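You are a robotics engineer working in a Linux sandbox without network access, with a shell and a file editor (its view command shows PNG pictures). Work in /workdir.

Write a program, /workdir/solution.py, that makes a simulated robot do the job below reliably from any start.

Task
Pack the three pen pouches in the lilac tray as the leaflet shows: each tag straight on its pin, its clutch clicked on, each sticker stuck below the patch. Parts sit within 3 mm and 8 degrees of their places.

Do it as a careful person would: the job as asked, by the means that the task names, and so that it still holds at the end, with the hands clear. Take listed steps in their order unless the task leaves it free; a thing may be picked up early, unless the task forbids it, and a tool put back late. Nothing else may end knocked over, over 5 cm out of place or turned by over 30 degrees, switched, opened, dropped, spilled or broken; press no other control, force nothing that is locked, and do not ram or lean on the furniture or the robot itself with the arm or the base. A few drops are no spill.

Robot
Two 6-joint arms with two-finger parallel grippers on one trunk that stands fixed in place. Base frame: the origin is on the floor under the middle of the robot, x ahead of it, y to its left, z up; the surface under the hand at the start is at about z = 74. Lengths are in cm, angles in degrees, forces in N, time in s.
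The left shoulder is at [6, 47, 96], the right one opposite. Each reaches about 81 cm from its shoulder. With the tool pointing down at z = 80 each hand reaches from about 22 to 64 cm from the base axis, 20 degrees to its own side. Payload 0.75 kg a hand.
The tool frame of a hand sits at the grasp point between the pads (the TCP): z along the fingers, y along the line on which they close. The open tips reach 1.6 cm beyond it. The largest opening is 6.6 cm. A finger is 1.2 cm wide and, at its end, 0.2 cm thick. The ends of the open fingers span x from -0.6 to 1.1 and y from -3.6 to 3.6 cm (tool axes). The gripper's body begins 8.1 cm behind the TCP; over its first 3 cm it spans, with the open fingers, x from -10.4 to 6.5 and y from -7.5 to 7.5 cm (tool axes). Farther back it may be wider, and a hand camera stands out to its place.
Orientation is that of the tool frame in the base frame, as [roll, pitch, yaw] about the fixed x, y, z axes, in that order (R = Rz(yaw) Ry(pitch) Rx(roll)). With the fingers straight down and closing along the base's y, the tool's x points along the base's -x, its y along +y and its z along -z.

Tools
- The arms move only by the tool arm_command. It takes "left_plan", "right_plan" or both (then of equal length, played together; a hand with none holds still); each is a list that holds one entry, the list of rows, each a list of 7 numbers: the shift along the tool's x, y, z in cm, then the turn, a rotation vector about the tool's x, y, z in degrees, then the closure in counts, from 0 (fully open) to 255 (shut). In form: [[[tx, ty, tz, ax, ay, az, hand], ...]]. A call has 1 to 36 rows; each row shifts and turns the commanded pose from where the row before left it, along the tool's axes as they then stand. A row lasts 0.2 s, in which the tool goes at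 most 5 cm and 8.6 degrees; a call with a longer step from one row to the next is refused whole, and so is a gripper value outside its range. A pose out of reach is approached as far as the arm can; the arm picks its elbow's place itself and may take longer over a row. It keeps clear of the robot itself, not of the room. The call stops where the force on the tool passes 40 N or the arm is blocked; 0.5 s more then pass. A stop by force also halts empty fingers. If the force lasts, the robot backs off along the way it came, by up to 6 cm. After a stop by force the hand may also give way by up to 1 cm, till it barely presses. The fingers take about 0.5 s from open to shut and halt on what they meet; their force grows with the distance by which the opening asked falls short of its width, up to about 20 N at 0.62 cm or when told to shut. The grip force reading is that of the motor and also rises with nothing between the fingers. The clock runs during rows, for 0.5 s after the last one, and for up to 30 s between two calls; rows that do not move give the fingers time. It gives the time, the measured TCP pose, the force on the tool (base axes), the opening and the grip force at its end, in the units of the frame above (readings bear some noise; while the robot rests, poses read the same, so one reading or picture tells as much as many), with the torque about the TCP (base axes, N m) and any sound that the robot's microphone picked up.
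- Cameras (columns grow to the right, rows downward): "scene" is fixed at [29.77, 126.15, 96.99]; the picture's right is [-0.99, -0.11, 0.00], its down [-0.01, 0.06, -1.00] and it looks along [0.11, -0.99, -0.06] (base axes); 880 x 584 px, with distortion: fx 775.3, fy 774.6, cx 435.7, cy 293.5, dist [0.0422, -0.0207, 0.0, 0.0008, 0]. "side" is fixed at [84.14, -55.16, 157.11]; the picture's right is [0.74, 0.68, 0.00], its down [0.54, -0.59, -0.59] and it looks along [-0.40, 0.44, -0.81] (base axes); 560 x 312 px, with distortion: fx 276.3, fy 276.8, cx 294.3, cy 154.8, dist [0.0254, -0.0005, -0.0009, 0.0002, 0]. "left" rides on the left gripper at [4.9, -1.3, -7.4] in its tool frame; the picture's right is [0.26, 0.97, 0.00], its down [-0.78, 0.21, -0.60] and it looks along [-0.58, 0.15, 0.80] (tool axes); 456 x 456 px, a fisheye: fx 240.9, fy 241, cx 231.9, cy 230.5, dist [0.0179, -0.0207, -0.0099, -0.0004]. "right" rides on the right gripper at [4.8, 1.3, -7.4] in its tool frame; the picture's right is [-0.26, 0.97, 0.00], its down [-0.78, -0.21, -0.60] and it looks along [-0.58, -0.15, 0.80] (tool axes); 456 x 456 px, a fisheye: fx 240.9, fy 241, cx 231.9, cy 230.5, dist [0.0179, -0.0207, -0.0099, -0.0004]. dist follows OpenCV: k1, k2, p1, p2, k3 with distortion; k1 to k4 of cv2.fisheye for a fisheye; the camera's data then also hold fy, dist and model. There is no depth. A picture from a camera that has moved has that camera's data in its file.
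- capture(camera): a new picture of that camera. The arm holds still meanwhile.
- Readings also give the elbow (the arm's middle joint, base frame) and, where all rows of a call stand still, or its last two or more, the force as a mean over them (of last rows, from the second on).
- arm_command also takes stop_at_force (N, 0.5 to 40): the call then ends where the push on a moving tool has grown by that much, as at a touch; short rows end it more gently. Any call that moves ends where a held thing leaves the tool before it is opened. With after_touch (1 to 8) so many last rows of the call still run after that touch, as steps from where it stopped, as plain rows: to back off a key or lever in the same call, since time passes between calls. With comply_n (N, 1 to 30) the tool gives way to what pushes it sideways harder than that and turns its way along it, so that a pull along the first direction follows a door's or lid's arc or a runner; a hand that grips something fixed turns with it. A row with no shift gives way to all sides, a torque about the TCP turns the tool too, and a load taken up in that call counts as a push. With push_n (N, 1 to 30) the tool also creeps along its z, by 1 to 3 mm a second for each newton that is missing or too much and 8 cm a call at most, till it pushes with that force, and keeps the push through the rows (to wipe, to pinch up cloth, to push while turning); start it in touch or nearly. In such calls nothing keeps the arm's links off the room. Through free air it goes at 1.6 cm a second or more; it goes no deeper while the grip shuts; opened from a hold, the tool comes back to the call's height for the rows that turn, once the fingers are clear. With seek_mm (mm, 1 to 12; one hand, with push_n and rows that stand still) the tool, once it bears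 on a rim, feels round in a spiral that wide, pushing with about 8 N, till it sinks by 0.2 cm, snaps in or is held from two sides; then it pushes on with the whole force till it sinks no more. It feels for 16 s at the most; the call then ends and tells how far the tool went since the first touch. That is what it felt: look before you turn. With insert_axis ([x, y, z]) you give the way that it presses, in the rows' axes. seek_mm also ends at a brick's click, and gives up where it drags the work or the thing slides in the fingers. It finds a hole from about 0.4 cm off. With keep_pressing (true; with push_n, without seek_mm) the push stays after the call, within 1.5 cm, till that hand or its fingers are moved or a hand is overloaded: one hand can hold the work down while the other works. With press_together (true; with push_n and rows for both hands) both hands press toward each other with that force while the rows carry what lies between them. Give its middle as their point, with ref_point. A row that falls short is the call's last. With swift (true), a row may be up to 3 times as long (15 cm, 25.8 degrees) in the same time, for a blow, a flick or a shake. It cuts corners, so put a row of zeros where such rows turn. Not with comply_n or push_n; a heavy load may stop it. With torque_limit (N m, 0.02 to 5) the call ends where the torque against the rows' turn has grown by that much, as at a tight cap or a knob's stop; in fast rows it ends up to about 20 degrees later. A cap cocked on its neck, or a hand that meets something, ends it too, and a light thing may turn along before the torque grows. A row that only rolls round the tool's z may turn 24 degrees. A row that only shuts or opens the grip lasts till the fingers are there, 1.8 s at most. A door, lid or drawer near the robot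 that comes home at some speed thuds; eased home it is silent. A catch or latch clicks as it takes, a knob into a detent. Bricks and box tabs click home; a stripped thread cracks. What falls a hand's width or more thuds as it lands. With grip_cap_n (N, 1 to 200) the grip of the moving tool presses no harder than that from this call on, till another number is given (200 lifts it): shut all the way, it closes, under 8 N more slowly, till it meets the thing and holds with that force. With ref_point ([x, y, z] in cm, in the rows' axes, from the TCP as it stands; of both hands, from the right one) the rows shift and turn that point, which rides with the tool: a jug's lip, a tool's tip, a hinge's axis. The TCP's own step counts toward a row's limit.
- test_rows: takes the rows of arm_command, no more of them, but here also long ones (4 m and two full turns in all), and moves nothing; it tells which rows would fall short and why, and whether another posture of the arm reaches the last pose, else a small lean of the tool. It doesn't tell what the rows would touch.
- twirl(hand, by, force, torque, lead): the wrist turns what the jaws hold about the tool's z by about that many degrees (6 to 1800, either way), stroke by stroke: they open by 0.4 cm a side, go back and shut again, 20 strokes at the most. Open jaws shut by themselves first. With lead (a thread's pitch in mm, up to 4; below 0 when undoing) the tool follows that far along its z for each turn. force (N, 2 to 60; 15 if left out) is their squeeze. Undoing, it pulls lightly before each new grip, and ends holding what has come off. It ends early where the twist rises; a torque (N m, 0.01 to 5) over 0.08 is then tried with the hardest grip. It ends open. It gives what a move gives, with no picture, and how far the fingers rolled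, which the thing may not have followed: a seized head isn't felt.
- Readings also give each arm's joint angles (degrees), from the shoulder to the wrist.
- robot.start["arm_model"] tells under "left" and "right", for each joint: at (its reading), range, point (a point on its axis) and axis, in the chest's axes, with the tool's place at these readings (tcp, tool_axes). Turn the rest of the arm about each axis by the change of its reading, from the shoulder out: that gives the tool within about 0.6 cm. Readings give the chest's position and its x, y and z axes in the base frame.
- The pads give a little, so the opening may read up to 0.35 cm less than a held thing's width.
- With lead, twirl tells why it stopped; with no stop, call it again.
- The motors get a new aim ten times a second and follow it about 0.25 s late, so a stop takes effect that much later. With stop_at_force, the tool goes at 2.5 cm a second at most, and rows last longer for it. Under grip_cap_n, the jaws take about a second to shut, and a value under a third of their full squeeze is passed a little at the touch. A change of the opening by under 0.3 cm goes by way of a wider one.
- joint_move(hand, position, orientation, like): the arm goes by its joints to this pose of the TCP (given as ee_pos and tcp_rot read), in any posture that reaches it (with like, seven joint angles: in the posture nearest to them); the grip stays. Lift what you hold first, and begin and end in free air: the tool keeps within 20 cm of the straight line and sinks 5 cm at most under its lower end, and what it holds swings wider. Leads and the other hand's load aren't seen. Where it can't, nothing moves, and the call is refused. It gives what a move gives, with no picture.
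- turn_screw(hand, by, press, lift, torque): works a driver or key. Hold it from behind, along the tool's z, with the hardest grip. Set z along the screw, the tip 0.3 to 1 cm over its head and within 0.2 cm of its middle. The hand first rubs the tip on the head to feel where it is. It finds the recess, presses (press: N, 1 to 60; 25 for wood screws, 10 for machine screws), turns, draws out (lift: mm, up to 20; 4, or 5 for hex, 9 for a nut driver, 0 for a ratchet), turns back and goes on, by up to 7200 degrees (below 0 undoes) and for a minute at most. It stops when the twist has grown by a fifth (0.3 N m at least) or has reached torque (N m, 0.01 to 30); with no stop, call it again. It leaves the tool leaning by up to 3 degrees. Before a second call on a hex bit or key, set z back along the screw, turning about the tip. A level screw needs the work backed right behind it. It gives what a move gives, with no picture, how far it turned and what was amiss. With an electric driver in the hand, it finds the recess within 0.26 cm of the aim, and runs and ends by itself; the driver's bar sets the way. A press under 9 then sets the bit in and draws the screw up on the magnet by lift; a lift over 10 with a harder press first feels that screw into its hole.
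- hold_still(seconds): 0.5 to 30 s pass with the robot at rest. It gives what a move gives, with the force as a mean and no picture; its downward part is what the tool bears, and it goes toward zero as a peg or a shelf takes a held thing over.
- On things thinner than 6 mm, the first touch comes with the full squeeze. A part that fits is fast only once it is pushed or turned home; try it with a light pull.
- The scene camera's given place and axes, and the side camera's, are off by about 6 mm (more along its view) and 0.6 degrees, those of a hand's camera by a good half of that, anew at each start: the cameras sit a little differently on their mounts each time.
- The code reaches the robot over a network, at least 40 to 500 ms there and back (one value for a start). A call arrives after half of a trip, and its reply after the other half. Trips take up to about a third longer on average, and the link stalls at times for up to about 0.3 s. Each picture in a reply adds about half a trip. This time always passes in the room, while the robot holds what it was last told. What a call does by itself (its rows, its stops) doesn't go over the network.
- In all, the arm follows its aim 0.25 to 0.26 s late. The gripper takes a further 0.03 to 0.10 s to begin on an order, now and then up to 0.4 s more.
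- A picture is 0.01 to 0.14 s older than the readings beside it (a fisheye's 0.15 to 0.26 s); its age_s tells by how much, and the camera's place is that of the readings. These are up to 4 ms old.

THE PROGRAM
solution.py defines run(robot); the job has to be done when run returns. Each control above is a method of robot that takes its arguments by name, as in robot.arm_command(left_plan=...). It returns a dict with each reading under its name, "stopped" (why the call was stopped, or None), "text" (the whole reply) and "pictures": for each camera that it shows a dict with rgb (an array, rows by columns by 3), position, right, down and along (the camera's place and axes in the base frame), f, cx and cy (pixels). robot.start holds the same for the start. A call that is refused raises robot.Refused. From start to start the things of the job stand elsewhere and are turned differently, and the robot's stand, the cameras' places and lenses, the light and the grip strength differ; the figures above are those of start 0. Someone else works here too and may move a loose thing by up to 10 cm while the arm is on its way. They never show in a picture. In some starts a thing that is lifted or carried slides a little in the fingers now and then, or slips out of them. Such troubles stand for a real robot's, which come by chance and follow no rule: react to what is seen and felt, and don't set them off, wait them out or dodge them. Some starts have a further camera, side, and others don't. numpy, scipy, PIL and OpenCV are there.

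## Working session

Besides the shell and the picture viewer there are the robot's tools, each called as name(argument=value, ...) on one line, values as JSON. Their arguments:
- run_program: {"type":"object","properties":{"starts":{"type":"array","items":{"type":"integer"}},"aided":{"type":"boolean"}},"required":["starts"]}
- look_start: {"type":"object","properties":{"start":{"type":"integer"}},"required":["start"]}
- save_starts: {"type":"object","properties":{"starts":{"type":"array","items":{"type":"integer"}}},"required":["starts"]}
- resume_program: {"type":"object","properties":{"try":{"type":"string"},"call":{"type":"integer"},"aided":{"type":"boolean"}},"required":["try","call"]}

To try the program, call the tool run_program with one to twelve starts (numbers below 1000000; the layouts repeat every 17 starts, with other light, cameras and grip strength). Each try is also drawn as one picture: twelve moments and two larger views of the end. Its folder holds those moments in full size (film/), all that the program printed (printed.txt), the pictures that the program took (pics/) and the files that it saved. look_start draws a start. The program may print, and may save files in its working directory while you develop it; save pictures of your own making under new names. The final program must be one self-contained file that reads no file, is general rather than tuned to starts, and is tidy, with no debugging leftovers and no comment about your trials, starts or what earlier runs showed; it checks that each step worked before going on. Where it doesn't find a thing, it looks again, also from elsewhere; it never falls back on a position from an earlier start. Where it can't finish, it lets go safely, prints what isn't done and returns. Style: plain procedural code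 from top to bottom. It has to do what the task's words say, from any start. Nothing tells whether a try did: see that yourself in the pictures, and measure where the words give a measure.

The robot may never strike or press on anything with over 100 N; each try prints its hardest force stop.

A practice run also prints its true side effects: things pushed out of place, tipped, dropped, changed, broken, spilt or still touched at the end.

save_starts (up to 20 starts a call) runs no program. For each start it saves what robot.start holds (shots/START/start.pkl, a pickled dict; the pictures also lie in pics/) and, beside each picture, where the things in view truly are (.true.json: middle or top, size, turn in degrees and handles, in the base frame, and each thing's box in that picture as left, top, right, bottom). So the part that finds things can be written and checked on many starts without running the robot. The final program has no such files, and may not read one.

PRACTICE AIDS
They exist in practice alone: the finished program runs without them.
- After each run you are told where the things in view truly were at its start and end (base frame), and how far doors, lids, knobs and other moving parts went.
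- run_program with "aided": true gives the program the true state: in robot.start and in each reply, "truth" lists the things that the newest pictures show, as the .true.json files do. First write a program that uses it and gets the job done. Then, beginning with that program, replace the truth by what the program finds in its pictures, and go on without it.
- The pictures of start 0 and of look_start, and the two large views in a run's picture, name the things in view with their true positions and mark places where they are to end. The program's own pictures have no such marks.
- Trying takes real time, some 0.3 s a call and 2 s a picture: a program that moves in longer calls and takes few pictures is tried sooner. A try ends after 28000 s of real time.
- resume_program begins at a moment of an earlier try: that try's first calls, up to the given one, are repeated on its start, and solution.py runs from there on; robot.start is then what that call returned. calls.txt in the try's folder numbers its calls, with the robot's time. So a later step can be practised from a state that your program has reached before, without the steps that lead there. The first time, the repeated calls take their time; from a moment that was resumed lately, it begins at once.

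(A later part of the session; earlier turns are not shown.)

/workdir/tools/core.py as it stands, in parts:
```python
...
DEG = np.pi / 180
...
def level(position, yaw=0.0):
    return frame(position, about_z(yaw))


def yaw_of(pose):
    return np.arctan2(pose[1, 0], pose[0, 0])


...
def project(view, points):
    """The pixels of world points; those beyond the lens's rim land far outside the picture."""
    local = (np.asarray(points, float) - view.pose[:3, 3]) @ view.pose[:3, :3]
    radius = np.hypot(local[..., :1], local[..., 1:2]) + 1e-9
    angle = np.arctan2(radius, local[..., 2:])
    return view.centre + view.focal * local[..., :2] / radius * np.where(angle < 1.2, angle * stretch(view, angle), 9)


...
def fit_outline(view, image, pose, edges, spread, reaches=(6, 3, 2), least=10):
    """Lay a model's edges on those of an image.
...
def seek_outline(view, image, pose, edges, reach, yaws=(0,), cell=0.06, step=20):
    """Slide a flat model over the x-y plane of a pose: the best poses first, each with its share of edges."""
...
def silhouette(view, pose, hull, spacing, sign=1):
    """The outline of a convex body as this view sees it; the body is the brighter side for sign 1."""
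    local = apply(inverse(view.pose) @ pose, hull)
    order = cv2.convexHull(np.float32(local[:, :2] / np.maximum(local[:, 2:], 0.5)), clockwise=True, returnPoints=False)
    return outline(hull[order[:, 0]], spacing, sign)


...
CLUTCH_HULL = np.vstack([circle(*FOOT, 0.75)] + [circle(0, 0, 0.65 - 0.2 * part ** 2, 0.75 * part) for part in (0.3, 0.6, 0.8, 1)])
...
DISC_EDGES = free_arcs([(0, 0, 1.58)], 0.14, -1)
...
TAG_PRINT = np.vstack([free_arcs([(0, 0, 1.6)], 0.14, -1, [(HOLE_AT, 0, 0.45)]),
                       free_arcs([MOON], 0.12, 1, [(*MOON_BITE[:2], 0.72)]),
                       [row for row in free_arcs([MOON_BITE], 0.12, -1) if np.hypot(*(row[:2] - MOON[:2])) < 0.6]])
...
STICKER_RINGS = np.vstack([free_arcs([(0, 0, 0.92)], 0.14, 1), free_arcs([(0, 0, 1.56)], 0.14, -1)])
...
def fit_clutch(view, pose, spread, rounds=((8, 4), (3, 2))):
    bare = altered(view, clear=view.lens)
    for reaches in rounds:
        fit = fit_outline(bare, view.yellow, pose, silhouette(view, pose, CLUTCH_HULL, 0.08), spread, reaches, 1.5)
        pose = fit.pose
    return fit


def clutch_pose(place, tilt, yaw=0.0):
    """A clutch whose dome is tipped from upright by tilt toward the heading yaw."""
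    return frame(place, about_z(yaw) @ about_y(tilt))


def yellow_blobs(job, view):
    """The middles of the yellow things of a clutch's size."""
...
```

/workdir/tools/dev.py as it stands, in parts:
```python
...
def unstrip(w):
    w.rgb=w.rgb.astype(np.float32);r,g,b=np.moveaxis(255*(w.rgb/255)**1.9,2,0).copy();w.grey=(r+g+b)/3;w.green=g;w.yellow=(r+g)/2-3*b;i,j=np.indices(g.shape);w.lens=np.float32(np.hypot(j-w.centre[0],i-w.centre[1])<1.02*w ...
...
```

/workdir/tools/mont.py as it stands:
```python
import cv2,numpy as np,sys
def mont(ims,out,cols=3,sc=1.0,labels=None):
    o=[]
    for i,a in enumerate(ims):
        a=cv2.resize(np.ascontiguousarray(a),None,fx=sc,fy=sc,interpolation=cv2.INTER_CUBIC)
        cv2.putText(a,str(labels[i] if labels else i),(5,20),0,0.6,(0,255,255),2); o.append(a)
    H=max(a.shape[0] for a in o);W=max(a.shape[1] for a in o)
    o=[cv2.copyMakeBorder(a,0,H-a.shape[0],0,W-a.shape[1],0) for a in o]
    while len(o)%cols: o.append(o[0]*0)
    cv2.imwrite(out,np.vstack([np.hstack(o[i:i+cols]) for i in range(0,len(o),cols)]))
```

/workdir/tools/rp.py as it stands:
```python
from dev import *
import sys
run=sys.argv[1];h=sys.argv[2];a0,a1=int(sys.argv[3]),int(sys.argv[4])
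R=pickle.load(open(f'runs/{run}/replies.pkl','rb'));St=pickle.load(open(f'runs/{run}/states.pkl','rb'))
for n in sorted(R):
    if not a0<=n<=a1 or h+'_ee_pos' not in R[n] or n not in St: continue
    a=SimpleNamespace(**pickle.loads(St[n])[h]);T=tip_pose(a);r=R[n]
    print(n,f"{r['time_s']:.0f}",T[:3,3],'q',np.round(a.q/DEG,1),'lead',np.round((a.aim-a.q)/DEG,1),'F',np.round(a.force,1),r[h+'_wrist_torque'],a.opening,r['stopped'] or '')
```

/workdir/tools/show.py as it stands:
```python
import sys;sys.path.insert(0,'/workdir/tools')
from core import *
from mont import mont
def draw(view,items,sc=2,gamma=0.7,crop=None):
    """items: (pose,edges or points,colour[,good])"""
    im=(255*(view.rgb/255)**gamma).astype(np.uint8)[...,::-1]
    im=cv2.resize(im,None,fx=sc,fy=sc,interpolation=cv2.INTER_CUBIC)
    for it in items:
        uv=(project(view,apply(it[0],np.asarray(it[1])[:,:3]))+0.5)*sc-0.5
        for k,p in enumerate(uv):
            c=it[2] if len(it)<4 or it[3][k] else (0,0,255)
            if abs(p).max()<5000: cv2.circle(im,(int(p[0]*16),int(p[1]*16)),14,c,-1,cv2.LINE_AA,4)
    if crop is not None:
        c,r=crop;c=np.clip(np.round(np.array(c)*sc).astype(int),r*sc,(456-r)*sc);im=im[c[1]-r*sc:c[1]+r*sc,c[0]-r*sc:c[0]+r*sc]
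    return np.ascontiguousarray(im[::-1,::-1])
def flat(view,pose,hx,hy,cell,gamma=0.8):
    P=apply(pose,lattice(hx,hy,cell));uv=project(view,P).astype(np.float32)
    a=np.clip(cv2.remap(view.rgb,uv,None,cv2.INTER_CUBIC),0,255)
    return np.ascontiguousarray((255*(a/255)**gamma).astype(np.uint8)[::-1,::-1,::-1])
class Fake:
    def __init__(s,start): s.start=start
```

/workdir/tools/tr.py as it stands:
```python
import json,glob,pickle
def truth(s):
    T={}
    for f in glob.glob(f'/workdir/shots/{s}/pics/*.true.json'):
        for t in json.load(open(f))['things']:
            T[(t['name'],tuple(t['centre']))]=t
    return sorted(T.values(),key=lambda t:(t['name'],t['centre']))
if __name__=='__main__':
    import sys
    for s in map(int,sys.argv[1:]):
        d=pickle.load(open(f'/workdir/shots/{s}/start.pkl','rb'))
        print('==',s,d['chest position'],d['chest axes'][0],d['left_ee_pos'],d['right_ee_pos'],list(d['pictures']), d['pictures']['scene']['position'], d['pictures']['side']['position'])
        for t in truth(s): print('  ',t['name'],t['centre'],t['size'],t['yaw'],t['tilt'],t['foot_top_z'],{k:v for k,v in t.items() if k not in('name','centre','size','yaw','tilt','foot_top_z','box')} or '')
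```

View /workdir/v/a.png

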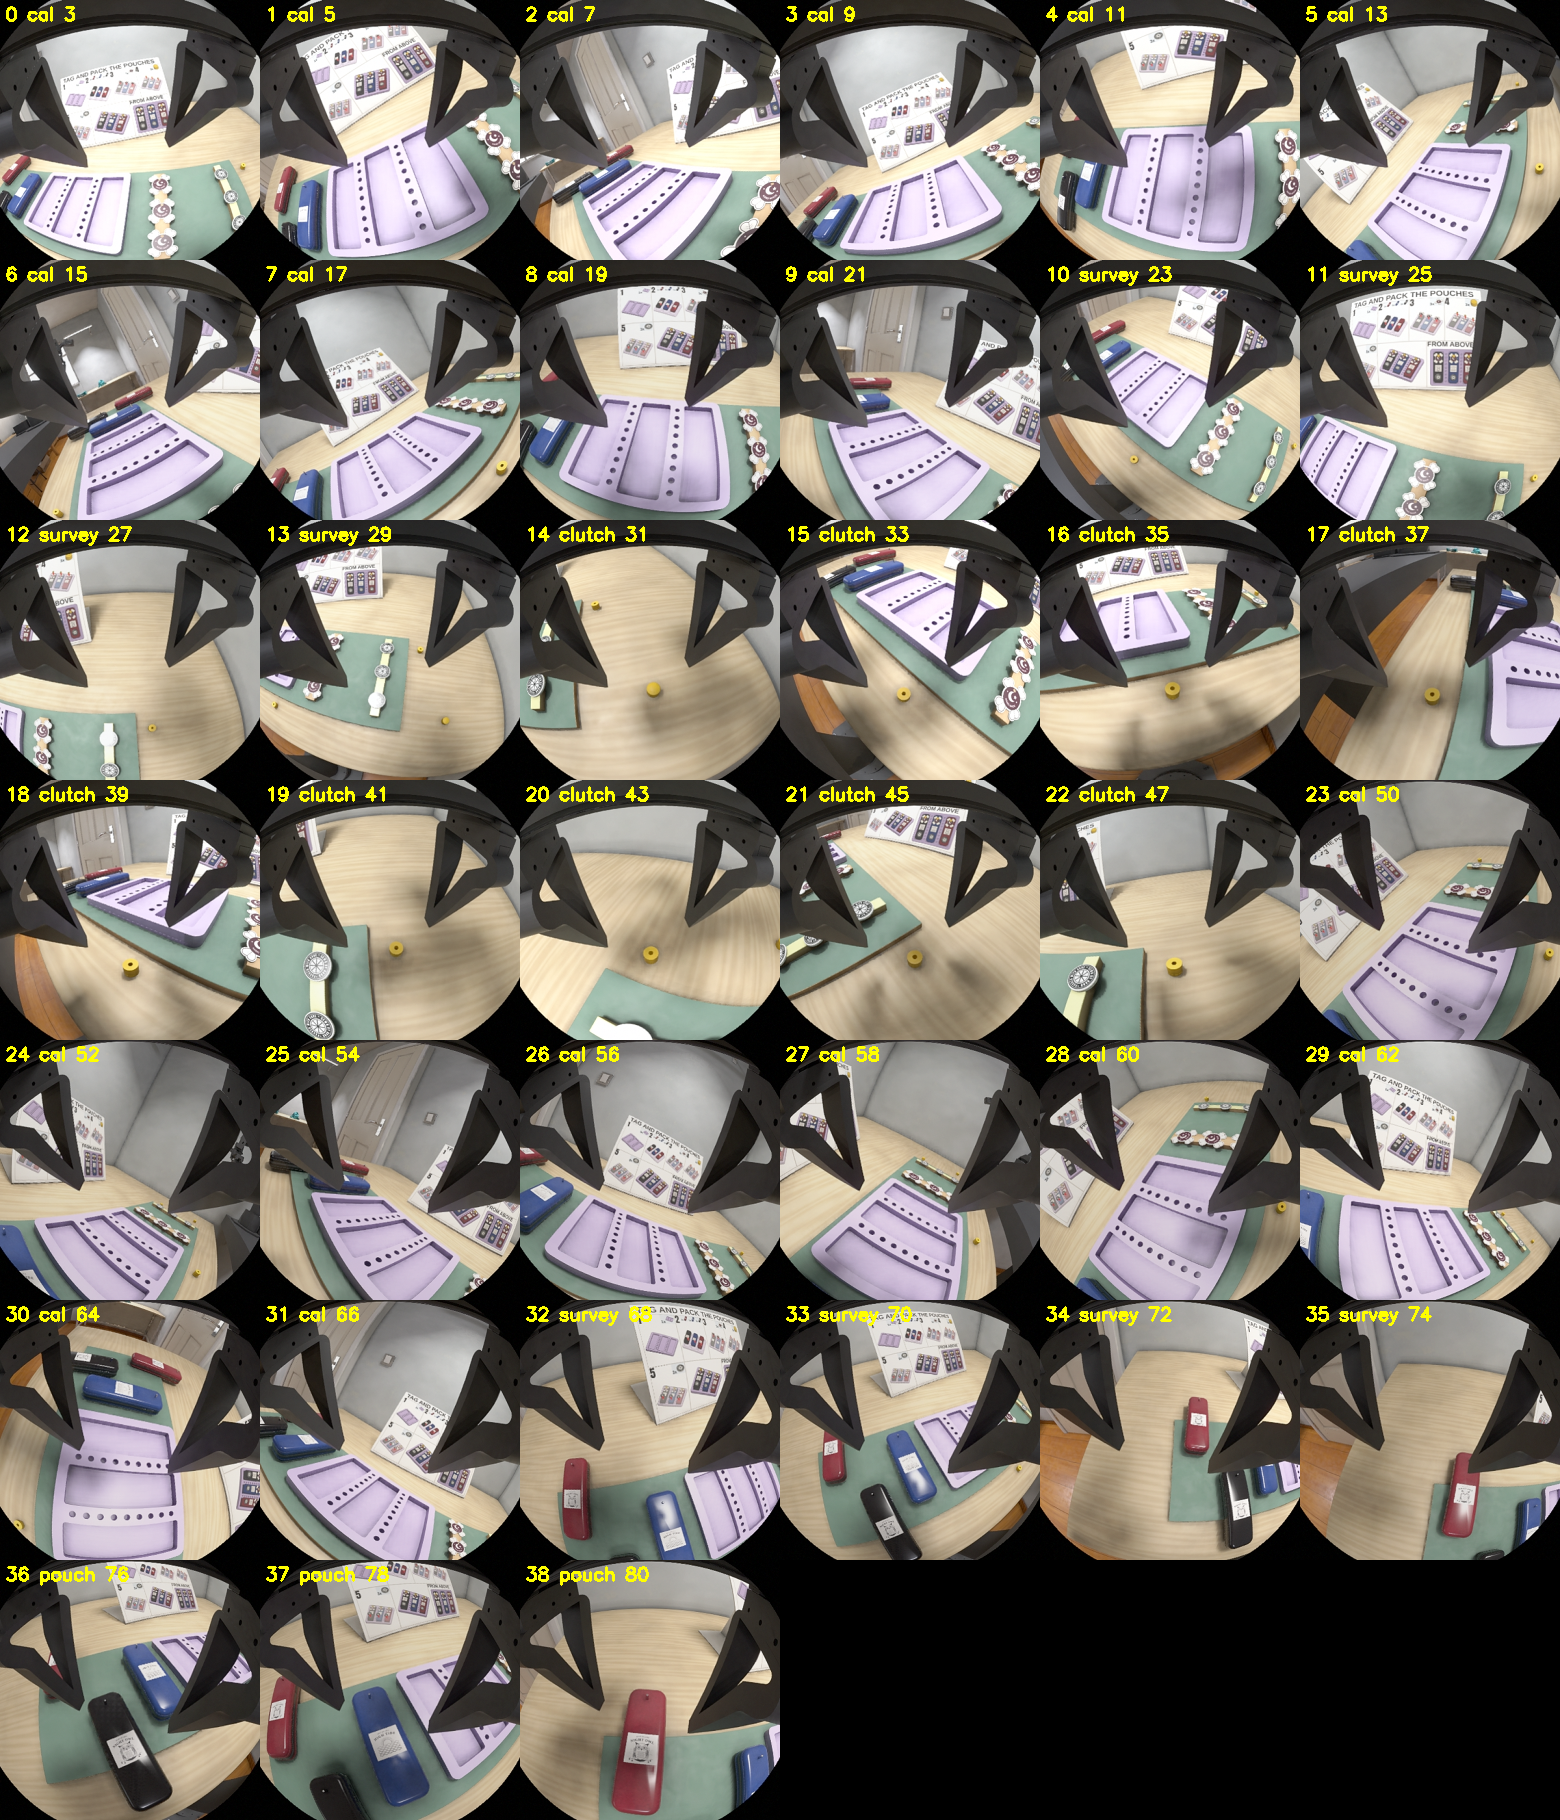

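```bash
cd /workdir && cat > tools/t24.py <<'E'
from show import *; from dev import *
job=SimpleNamespace(tray=np.eye(4),rails=[],things=[])
o=[];lab=[]
L=pickle.load(open('runs/034_start27/log.pkl','rb'))
for k in (15,18):
    n,v,p=L[k];v=unstrip(v)
    for t in p['truth']:
        if 'clutch' in t['name']:
            c=np.array(t['centre'])-p['C'];print(k,c,t['tilt'],project(v,c))
    for pl in yellow_blobs(job,v):
        f=fit_clutch(v,clutch_pose(pl,0),[.3,.3,.01,.01,.01,0]);print(pl,f.share,f.miss)
        o.append(cv2.resize(draw(v,[(f.pose,silhouette(v,f.pose,CLUTCH_HULL,.1),(0,255,0))],6,.8,(project(v,pl),25)),(300,300)));lab.append(str(k))
for run,ks in(('034_start22',(8,10,11,13)),('034_start27',(10,11,13))):
  L=pickle.load(open(f'runs/{run}/log.pkl','rb'))
  for k in ks:
    n,v,p=L[k];v=unstrip(v);eye=v.pose[:3,3];out=[]
    for score,seed in seek_outline(v,v.grey,level((*eye[:2],-0.3)),DISC_EDGES,28,cell=.12)[:9]:
        s=seek_outline(v,v.grey,seed,TAG_PRINT,.3,np.arange(0,360,10)*DEG)
        f=fit_outline(v,v.grey,s[0][1],TAG_PRINT,[.5,.5,.6,.1,.1,.15],(3,2),5) if s else None
        g=fit_outline(v,v.grey,seed,STICKER_RINGS,[.5,.5,.6,.1,.1,0],(3,2),5)
        out.append(f"{seed[0,3]:.0f},{seed[1,3]:.0f}:{score:.2f} T{f.share:.2f}/{yaw_of(f.pose)/DEG:.0f} S{g.share:.2f}" if f else '-')
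        if score>.3 and k in(10,) and len(o)<12: o.append(cv2.resize(flat(v,seed,3,3,.03),(300,300)));lab.append(f'{k} {score:.2f}')
    print(k,' | '.join(out))
mont(o,'v/a.png',6,.8,lab)
E
python tools/t24.py; python - <<'E'
import sys;sys.path.insert(0,'/workdir/tools')
from tr import truth
import pickle
print({t['name']:t['size'] for t in truth(0)})
d=pickle.load(open('/workdir/shots/0/start.pkl','rb'));print(d['arm_model']['right']['range'])
E
```

```text
15 [-15.4   1.2  -1.9] 0 [ 1066.05 -1771.54]
15 [ 12.2 -28.9  -1.9] 0 [228.17 154.91]
15 [ -1.5 -42.1  -1.9] 180 [ 10.46 106.63]
[ 50.18 -22.94  -1.8 ] 0.6 0.8843529298632269
[ 12.16 -28.83  -1.8 ] 0.5813953488372093 0.8607098264131298
18 [-15.4   1.2  -1.9] 0 [2353.82 -214.78]
18 [ 12.2 -28.9  -1.9] 0 [314.54 282.28]
18 [ -1.5 -42.1  -1.9] 180 [221.51 145.36]
[ 11.03 -29.77  -0.9 ] 0.7441860465116279 0.6377869092947653
[ -1.42 -42.08  -1.8 ] 0.9069767441860465 0.33206914540667704
8 -1,-19:0.98 T1.00/-3 S0.72 | 6,-19:0.97 T1.00/2 S0.77 | 7,-1:0.53 T0.35/-152 S0.23 | 8,7:0.52 T0.28/-150 S0.32 | -4,-16:0.52 T0.46/179 S0.36 | 7,-10:0.51 T0.41/-150 S0.34 | 8,2:0.49 T0.36/-156 S0.32 | -7,-7:0.47 T0.24/95 S0.25 | 8,9:0.47 T0.47/-145 S0.33
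10 -1,-19:0.97 T1.00/-5 S0.69 | 6,-19:0.97 T1.00/-0 S0.73 | -7,-19:0.96 T1.00/2 S0.70 | 6,-34:0.67 T0.83/-89 S0.95 | -7,-34:0.62 T0.79/41 S0.99 | 7,10:0.61 T0.55/160 S0.47 | -1,-34:0.60 T0.85/-31 S0.98 | 7,2:0.58 T0.55/-102 S0.41 | 7,-6:0.58 T0.46/-145 S0.47
11 -1,-19:0.96 T1.00/-7 S0.70 | 6,-19:0.92 T1.00/0 S0.68 | 6,-34:0.71 T0.89/-109 S0.94 | 7,2:0.50 T0.36/-61 S0.42 | 7,-6:0.49 T0.38/-47 S0.37 | 4,-5:0.47 T0.35/178 S0.39 | -1,-5:0.46 T0.37/81 S0.39 | 1,-5:0.46 T0.32/170 S0.37 | 3,-5:0.46 T0.31/178 S0.38
13 -7,-19:0.57 T1.00/12 S0.66 | 6,-34:0.54 T0.87/-163 S0.99 | 6,-19:0.54 T1.00/-1 S0.84 | 6,-21:0.41 T0.62/138 S0.54 | 9,-36:0.40 T0.26/60 S0.29 | -16,-11:0.40 T0.38/-133 S0.35 | -3,-32:0.40 T0.26/118 S0.23 | 8,-34:0.39 T0.49/-141 S0.62 | -16,-10:0.39 T0.46/18 S0.36
10 -7,-19:0.96 T1.00/4 S0.68 | -1,-19:0.96 T1.00/-3 S0.71 | 6,-19:0.94 T1.00/3 S0.72 | -1,-34:0.67 T0.85/-68 S0.92 | -7,-34:0.60 T0.82/-75 S0.93 | 7,-7:0.55 T0.49/-158 S0.37 | 7,-1:0.52 T0.37/-151 S0.33 | 7,-9:0.52 T0.47/-151 S0.40 | -7,2:0.46 T0.38/21 S0.34
11 -1,-19:0.97 T1.00/-4 S0.71 | 6,-19:0.96 T1.00/1 S0.69 | 6,-34:0.72 T0.87/-71 S0.95 | -1,-34:0.61 T0.87/-114 S0.98 | 25,-21:0.58 T0.62/-61 S0.48 | 25,-25:0.56 T0.56/-61 S0.49 | 34,-22:0.54 T0.59/4 S0.63 | 27,-16:0.54 T0.58/154 S0.44 | -1,-41:0.53 T0.71/-140 S0.53
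13 -1,-19:0.98 T1.00/-4 S0.74 | 6,-19:0.96 T1.00/-1 S0.71 | -7,-19:0.96 T1.00/2 S0.72 | -1,-34:0.57 T0.85/-26 S0.96 | 3,-22:0.53 T0.50/-100 S0.34 | -23,-41:0.47 T0.42/177 S0.28 | 9,-13:0.43 T0.32/51 S0.31 | -10,-34:0.42 T0.35/133 S0.49 | 6,-20:0.42 T0.57/151 S0.49
{'black pen pouch': [5.2, 16.5, 4.2], 'blue pen pouch': [5.2, 16.5, 4.2], 'domed sticker': [3.4, 3.4, 0.3], 'green work board': [78.0, 24.0, 2.1], 'lilac packing tray': [24.6, 19.6, 1.6], 'pin clutch': [1.5, 1.5, 1.3], 'red pen pouch': [5.2, 16.5, 4.2], 'small hang tag': [4.8, 5.4, 0.1]}
[[-175.0, 175.0], [-104.0, 70.0], [0.0, 0.0], [2.0, 178.0], [-175.0, 175.0], [-105.0, 126.0], [-175.0, 175.0]]
```

View /workdir/v/a.png

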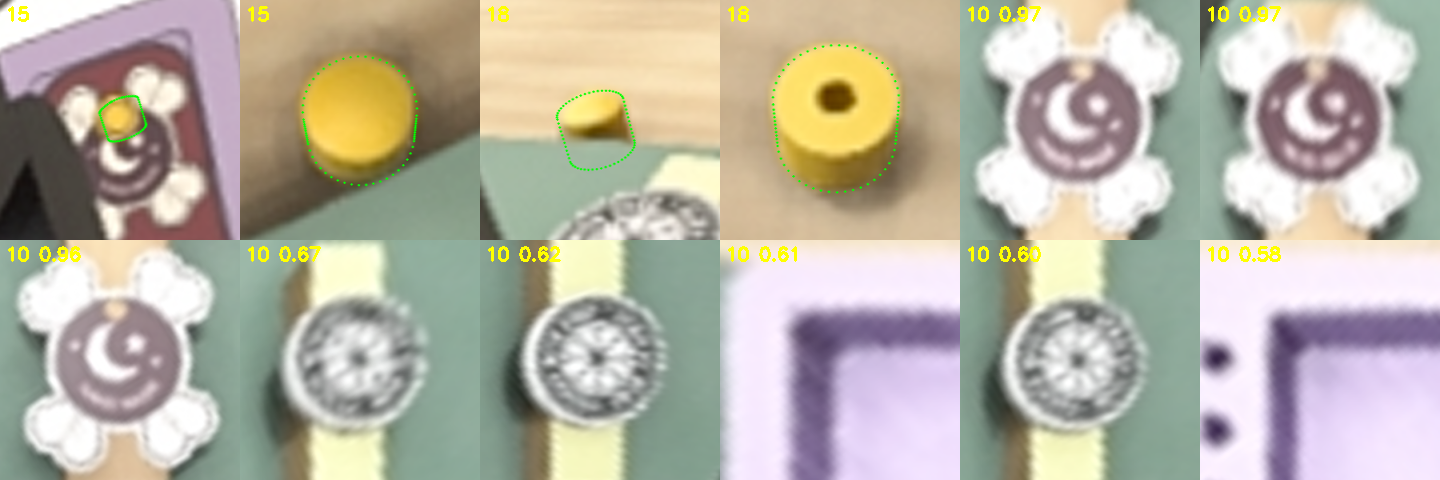

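```bash
cd /workdir && ls runs/036_start0 runs/025_start0; cat solution.py | head -60; grep -v capture runs/025_start0/calls.txt | tail -12 | cut -c1-260; python tools/rp.py 036_start0 right 0 400 2>/dev/null | tail -5 | cut -c1-250
```

```text
runs/025_start0:
calls.txt
film.png
log.pkl
printed.txt
replies.pkl
solution.py
states.pkl

runs/036_start0:
calls.txt
film
film.png
log.pkl
pics
printed.txt
replies.pkl
solution.py
states.pkl
import sys;sys.path.insert(0,'/workdir/tools')
from dev import *
def run(robot):
    L=Lab2(robot,'024_start0',118);a=L.arms['right'];a.drag=3.3
    try: main(L,a)
    finally: L.end()
def main(L,a):
    grip=pointing((0,0,-0.8),0,10*DEG);held=inverse(grip)@twist((-.07,.01,-.12,0,0,0))
    v=L.shot(a,'over','clutch','blue pen');K=clfit(v,tip_pose(a)@held);held=inverse(tip_pose(a))@K;P=patch(v);print(S(P),S(grip@held))
    foot=apply(held,(0,0,-1.3));pin=apply(P,(PIN_AT,0,0))
    off=(-.1,.15)
    ok=home_in(a,pin+(*off,1.4),foot,tolerance=0.04);sink_to(a,pin[2]+1.05,foot,step=.25);print(place_of(a,foot)-pin,a.force)
    axis=[float(x) for x in -tip_pose(a)[2,:3]];t0=a.reply['time_s']
    play(a,[],still=4,push_n=5,seek_mm=3,insert_axis=axis);print(a.reply['text']);print(place_of(a,foot)-pin,a.reply['time_s']-t0,(a.aim-a.q)/DEG)
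    v=L.shot(a,'after','clutch','blue pen','tray','hang tag');print(S(patch(v)))
    a.aim=a.q.copy()
    for k in range(2): play(a,[],still=4);print(place_of(a,foot)-pin,a.force)
140 280.8 s arm_command
141 283.5 s arm_command
143 288.1 s arm_command
145 291.8 s arm_command
146 295.5 s arm_command
147 296.7 s arm_command
148 298.1 s arm_command
149 299.4 s arm_command
150 300.7 s arm_command
151 301.9 s arm_command
153 303.8 s arm_command
154 306.5 s arm_command
129 272 [6.24 0.24 3.91] q [40.5 47.8 61.8 -9.3 67.3 48.3] lead [-0.6 -0.1  1.3 -0.5 -0.7  0. ] F [1.1 1.5 2.7] [-0.01, 0.1, -0.05] 1.41 
130 274 [6.24 0.22 3.78] q [40.5 47.9 61.8 -9.3 67.3 48.3] lead [-0.6 -0.   1.3 -0.5 -0.7  0.1] F [-2.6 -1.6  3.3] [-0.03, 0.17, -0.03] 1.41 
131 291 [6.4  0.26 3.16] q [40.5 48.1 62.9 -9.8 65.2 48.5] lead [-0.6 -0.2  0.3  0.   1.4 -0.1] F [0.5 1.1 8.3] [-0.01, 0.02, -0.12] 1.4 
133 293 [6.4  0.26 3.16] q [40.5 48.1 62.9 -9.8 65.2 48.5] lead [ 0.  -0.   0.1 -0.1 -0.   0. ] F [8.  7.4 7.1] [-0.03, 0.01, -0.11] 1.4 
134 294 [6.39 0.25 3.16] q [40.5 48.1 63.  -9.8 65.2 48.5] lead [ 0.  -0.  -0.  -0.1 -0.   0.1] F [7.6 6.9 6.8] [-0.04, -0.04, -0.11] 1.4 
```

```bash
cd /workdir && cat runs/025_start0/solution.py | head -50; cat runs/024_start0/solution.py | head -40; cat runs/022_start0/solution.py | head -40; cat runs/035_start0/solution.py | head -40
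```

```text
import sys;sys.path.insert(0,'/workdir/tools')
from dev import *
def run(robot):
    L=Lab2(robot,'024_start0',125);a=L.arms['right']
    set_fingers(a,3);L.say(a,'open');rise(a,3);L.shot(a,'after','clutch')
    T=level((-0.8,-33.6,-0.1));grip=pointing((0,0,-0.32),0,0);G=T@grip
    go(a,raised(tip_pose(a),3),raised(G,8),raised(G,2.5));set_fingers(a,4.8);T=stfit(L.shot(a,'over'),T,[.5,.5,.3,0,0,0]);print(S(T));G=T@grip
    home_in(a,G[:3,3]+(0,0,0.9),tolerance=0.1);sink_to(a,G[2,3]);L.say(a,'down')
    set_fingers(a,0);L.say(a,'shut');v=L.shot(a,'shut','sticker');T=stfit(v,T);held=inverse(tip_pose(a))@T;print(S(grip@held))
    for k in range(3):
        rise(a,.6);L.say(a,'risen')
    rise(a,2);v=L.shot(a,'lifted','sticker');held=inverse(tip_pose(a))@stfit(v,tip_pose(a)@held);print(S(grip@held))
    H=level((STICKER_AT,0,2.3))@grip
    go(a,raised(tip_pose(a),4),raised(H,5),raised(H,2));v=L.shot(a,'over pouch','sticker');P=patch(v);print(S(P));held=inverse(tip_pose(a))@stfit(v,tip_pose(a)@held);print(S(grip@held))
    foot=apply(held,(0,0,-.3));spot=apply(P,(STICKER_AT,0,0))
    home_in(a,spot+(0,0,.8),foot,tolerance=0.07);f0=a.force[2]
    for k in range(8):
        slide(a,(0,0,-0.25));L.say(a,str(-miss_of(a,spot,foot)))
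        if a.force[2]>f0+4: break
    L.shot(a,'down','sticker');set_fingers(a,4.8);L.say(a,'open');rise(a,2.5);v=L.shot(a,'after','sticker')
    print(S(inverse(patch(v))@stfit(v,P@frame((STICKER_AT,0,.3)))))
    L.end()
import sys;sys.path.insert(0,'/workdir/tools')
from dev import *
def run(robot):
    L=Lab2(robot,'023_start0',106);a=L.arms['right']
    grip=pointing((0,0,-0.8),0,10*DEG);held=inverse(grip)
    v=L.shot(a,'over','clutch');K=clfit(v,tip_pose(a)@held);held=inverse(tip_pose(a))@K;P=patch(v);print(S(K),S(grip@held))
    foot=apply(held,(0,0,-1.3));pin=apply(P,(PIN_AT,0,0))
    home_in(a,pin+(0,0,1.45),foot,tolerance=0.04);L.shot(a,'homed','clutch')
    f0=a.force[2]
    for k in range(16):
        slide(a,(0,0,-0.25));L.say(a,str(-miss_of(a,pin,foot)))
        if a.force[2]>f0+22 or 'click' in a.reply['text']: break
    L.shot(a,'pressed','clutch','blue pen','tray')
    L.end()
import sys;sys.path.insert(0,'/workdir/tools')
from dev import *
def run(robot):
    L=Lab2(robot,'021_start0',80);a=L.arms['right']
    grip=pointing((0.24,0,-0.3),0,10*DEG);held=inverse(grip)
    for off in((0,0),(0,.1),(0,-.1),(.1,0),(-.1,0),(0,.15),(0,-.15),(.15,0),(-.15,0)):
        v=L.shot(a,'over');held=inverse(tip_pose(a))@tagfit(v,tip_pose(a)@held);P=patch(v)
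        hole=apply(held,(HOLE_AT,0,0));pin=apply(P,(PIN_AT,0,0))
        home_in(a,pin+(*off,1.5),hole,tolerance=0.04)
        out=[-miss_of(a,pin,hole)];n=L.robot.n;f0=a.force[2]
        for k in range(5):
            slide(a,(0,0,-0.25));out.append(-miss_of(a,pin,hole))
            if a.force[2]>f0+2.5 or out[-1][2]<.6: break
        print(n,off,S(inverse(grip)@inverse(held))[3:],P[:2,3],out[0],*out[-3:],round(a.force[2]-f0,1))
        rise(a,2.2)
        if abs(a.force).max()>15 or a.reply['stopped']: break
    L.end()
import sys;sys.path.insert(0,'/workdir/tools')
from dev import *
def run(robot):
    L=Lab2(robot,'024_start0',118);a=L.arms['right'];a.drag=3.3
    try: main(L,a)
    finally: L.end()
def main(L,a):
    grip=pointing((0,0,-0.8),0,10*DEG);held=inverse(grip)@twist((-.07,.01,-.12,0,0,0))
    v=L.shot(a,'over','clutch');K=clfit(v,tip_pose(a)@held);held=inverse(tip_pose(a))@K;P=patch(v);print(S(K),S(grip@held))
    foot=apply(held,(0,0,-1.3));pin=apply(P,(PIN_AT,0,0))
    for off in ((0,.1),(0,-.1),(0,.18),(0,-.18),(.15,0),(-.15,0),(.25,0),(-.25,0),(0,.28),(0,-.28),(.35,0),(-.35,0)):
        ok=home_in(a,pin+(*off,1.4),foot,tolerance=0.04);s=place_of(a,foot)-pin
        sink_to(a,pin[2]+1.0,foot,step=.25);m=place_of(a,foot)-pin
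        r=sink_to(a,pin[2]+.45,foot,push=2.5,step=.2)
        print(off,ok,s,m,r,place_of(a,foot)-pin,a.force,round(a.drag,1),a.reply.get('heard'))
        if a.reply.get('heard'): break
        slide(a,(0,0,1.5))
    v=L.shot(a,'over','clutch','blue pen');K=clfit(v,tip_pose(a)@held);print(S(inverse(held)@inverse(tip_pose(a))@K))
```

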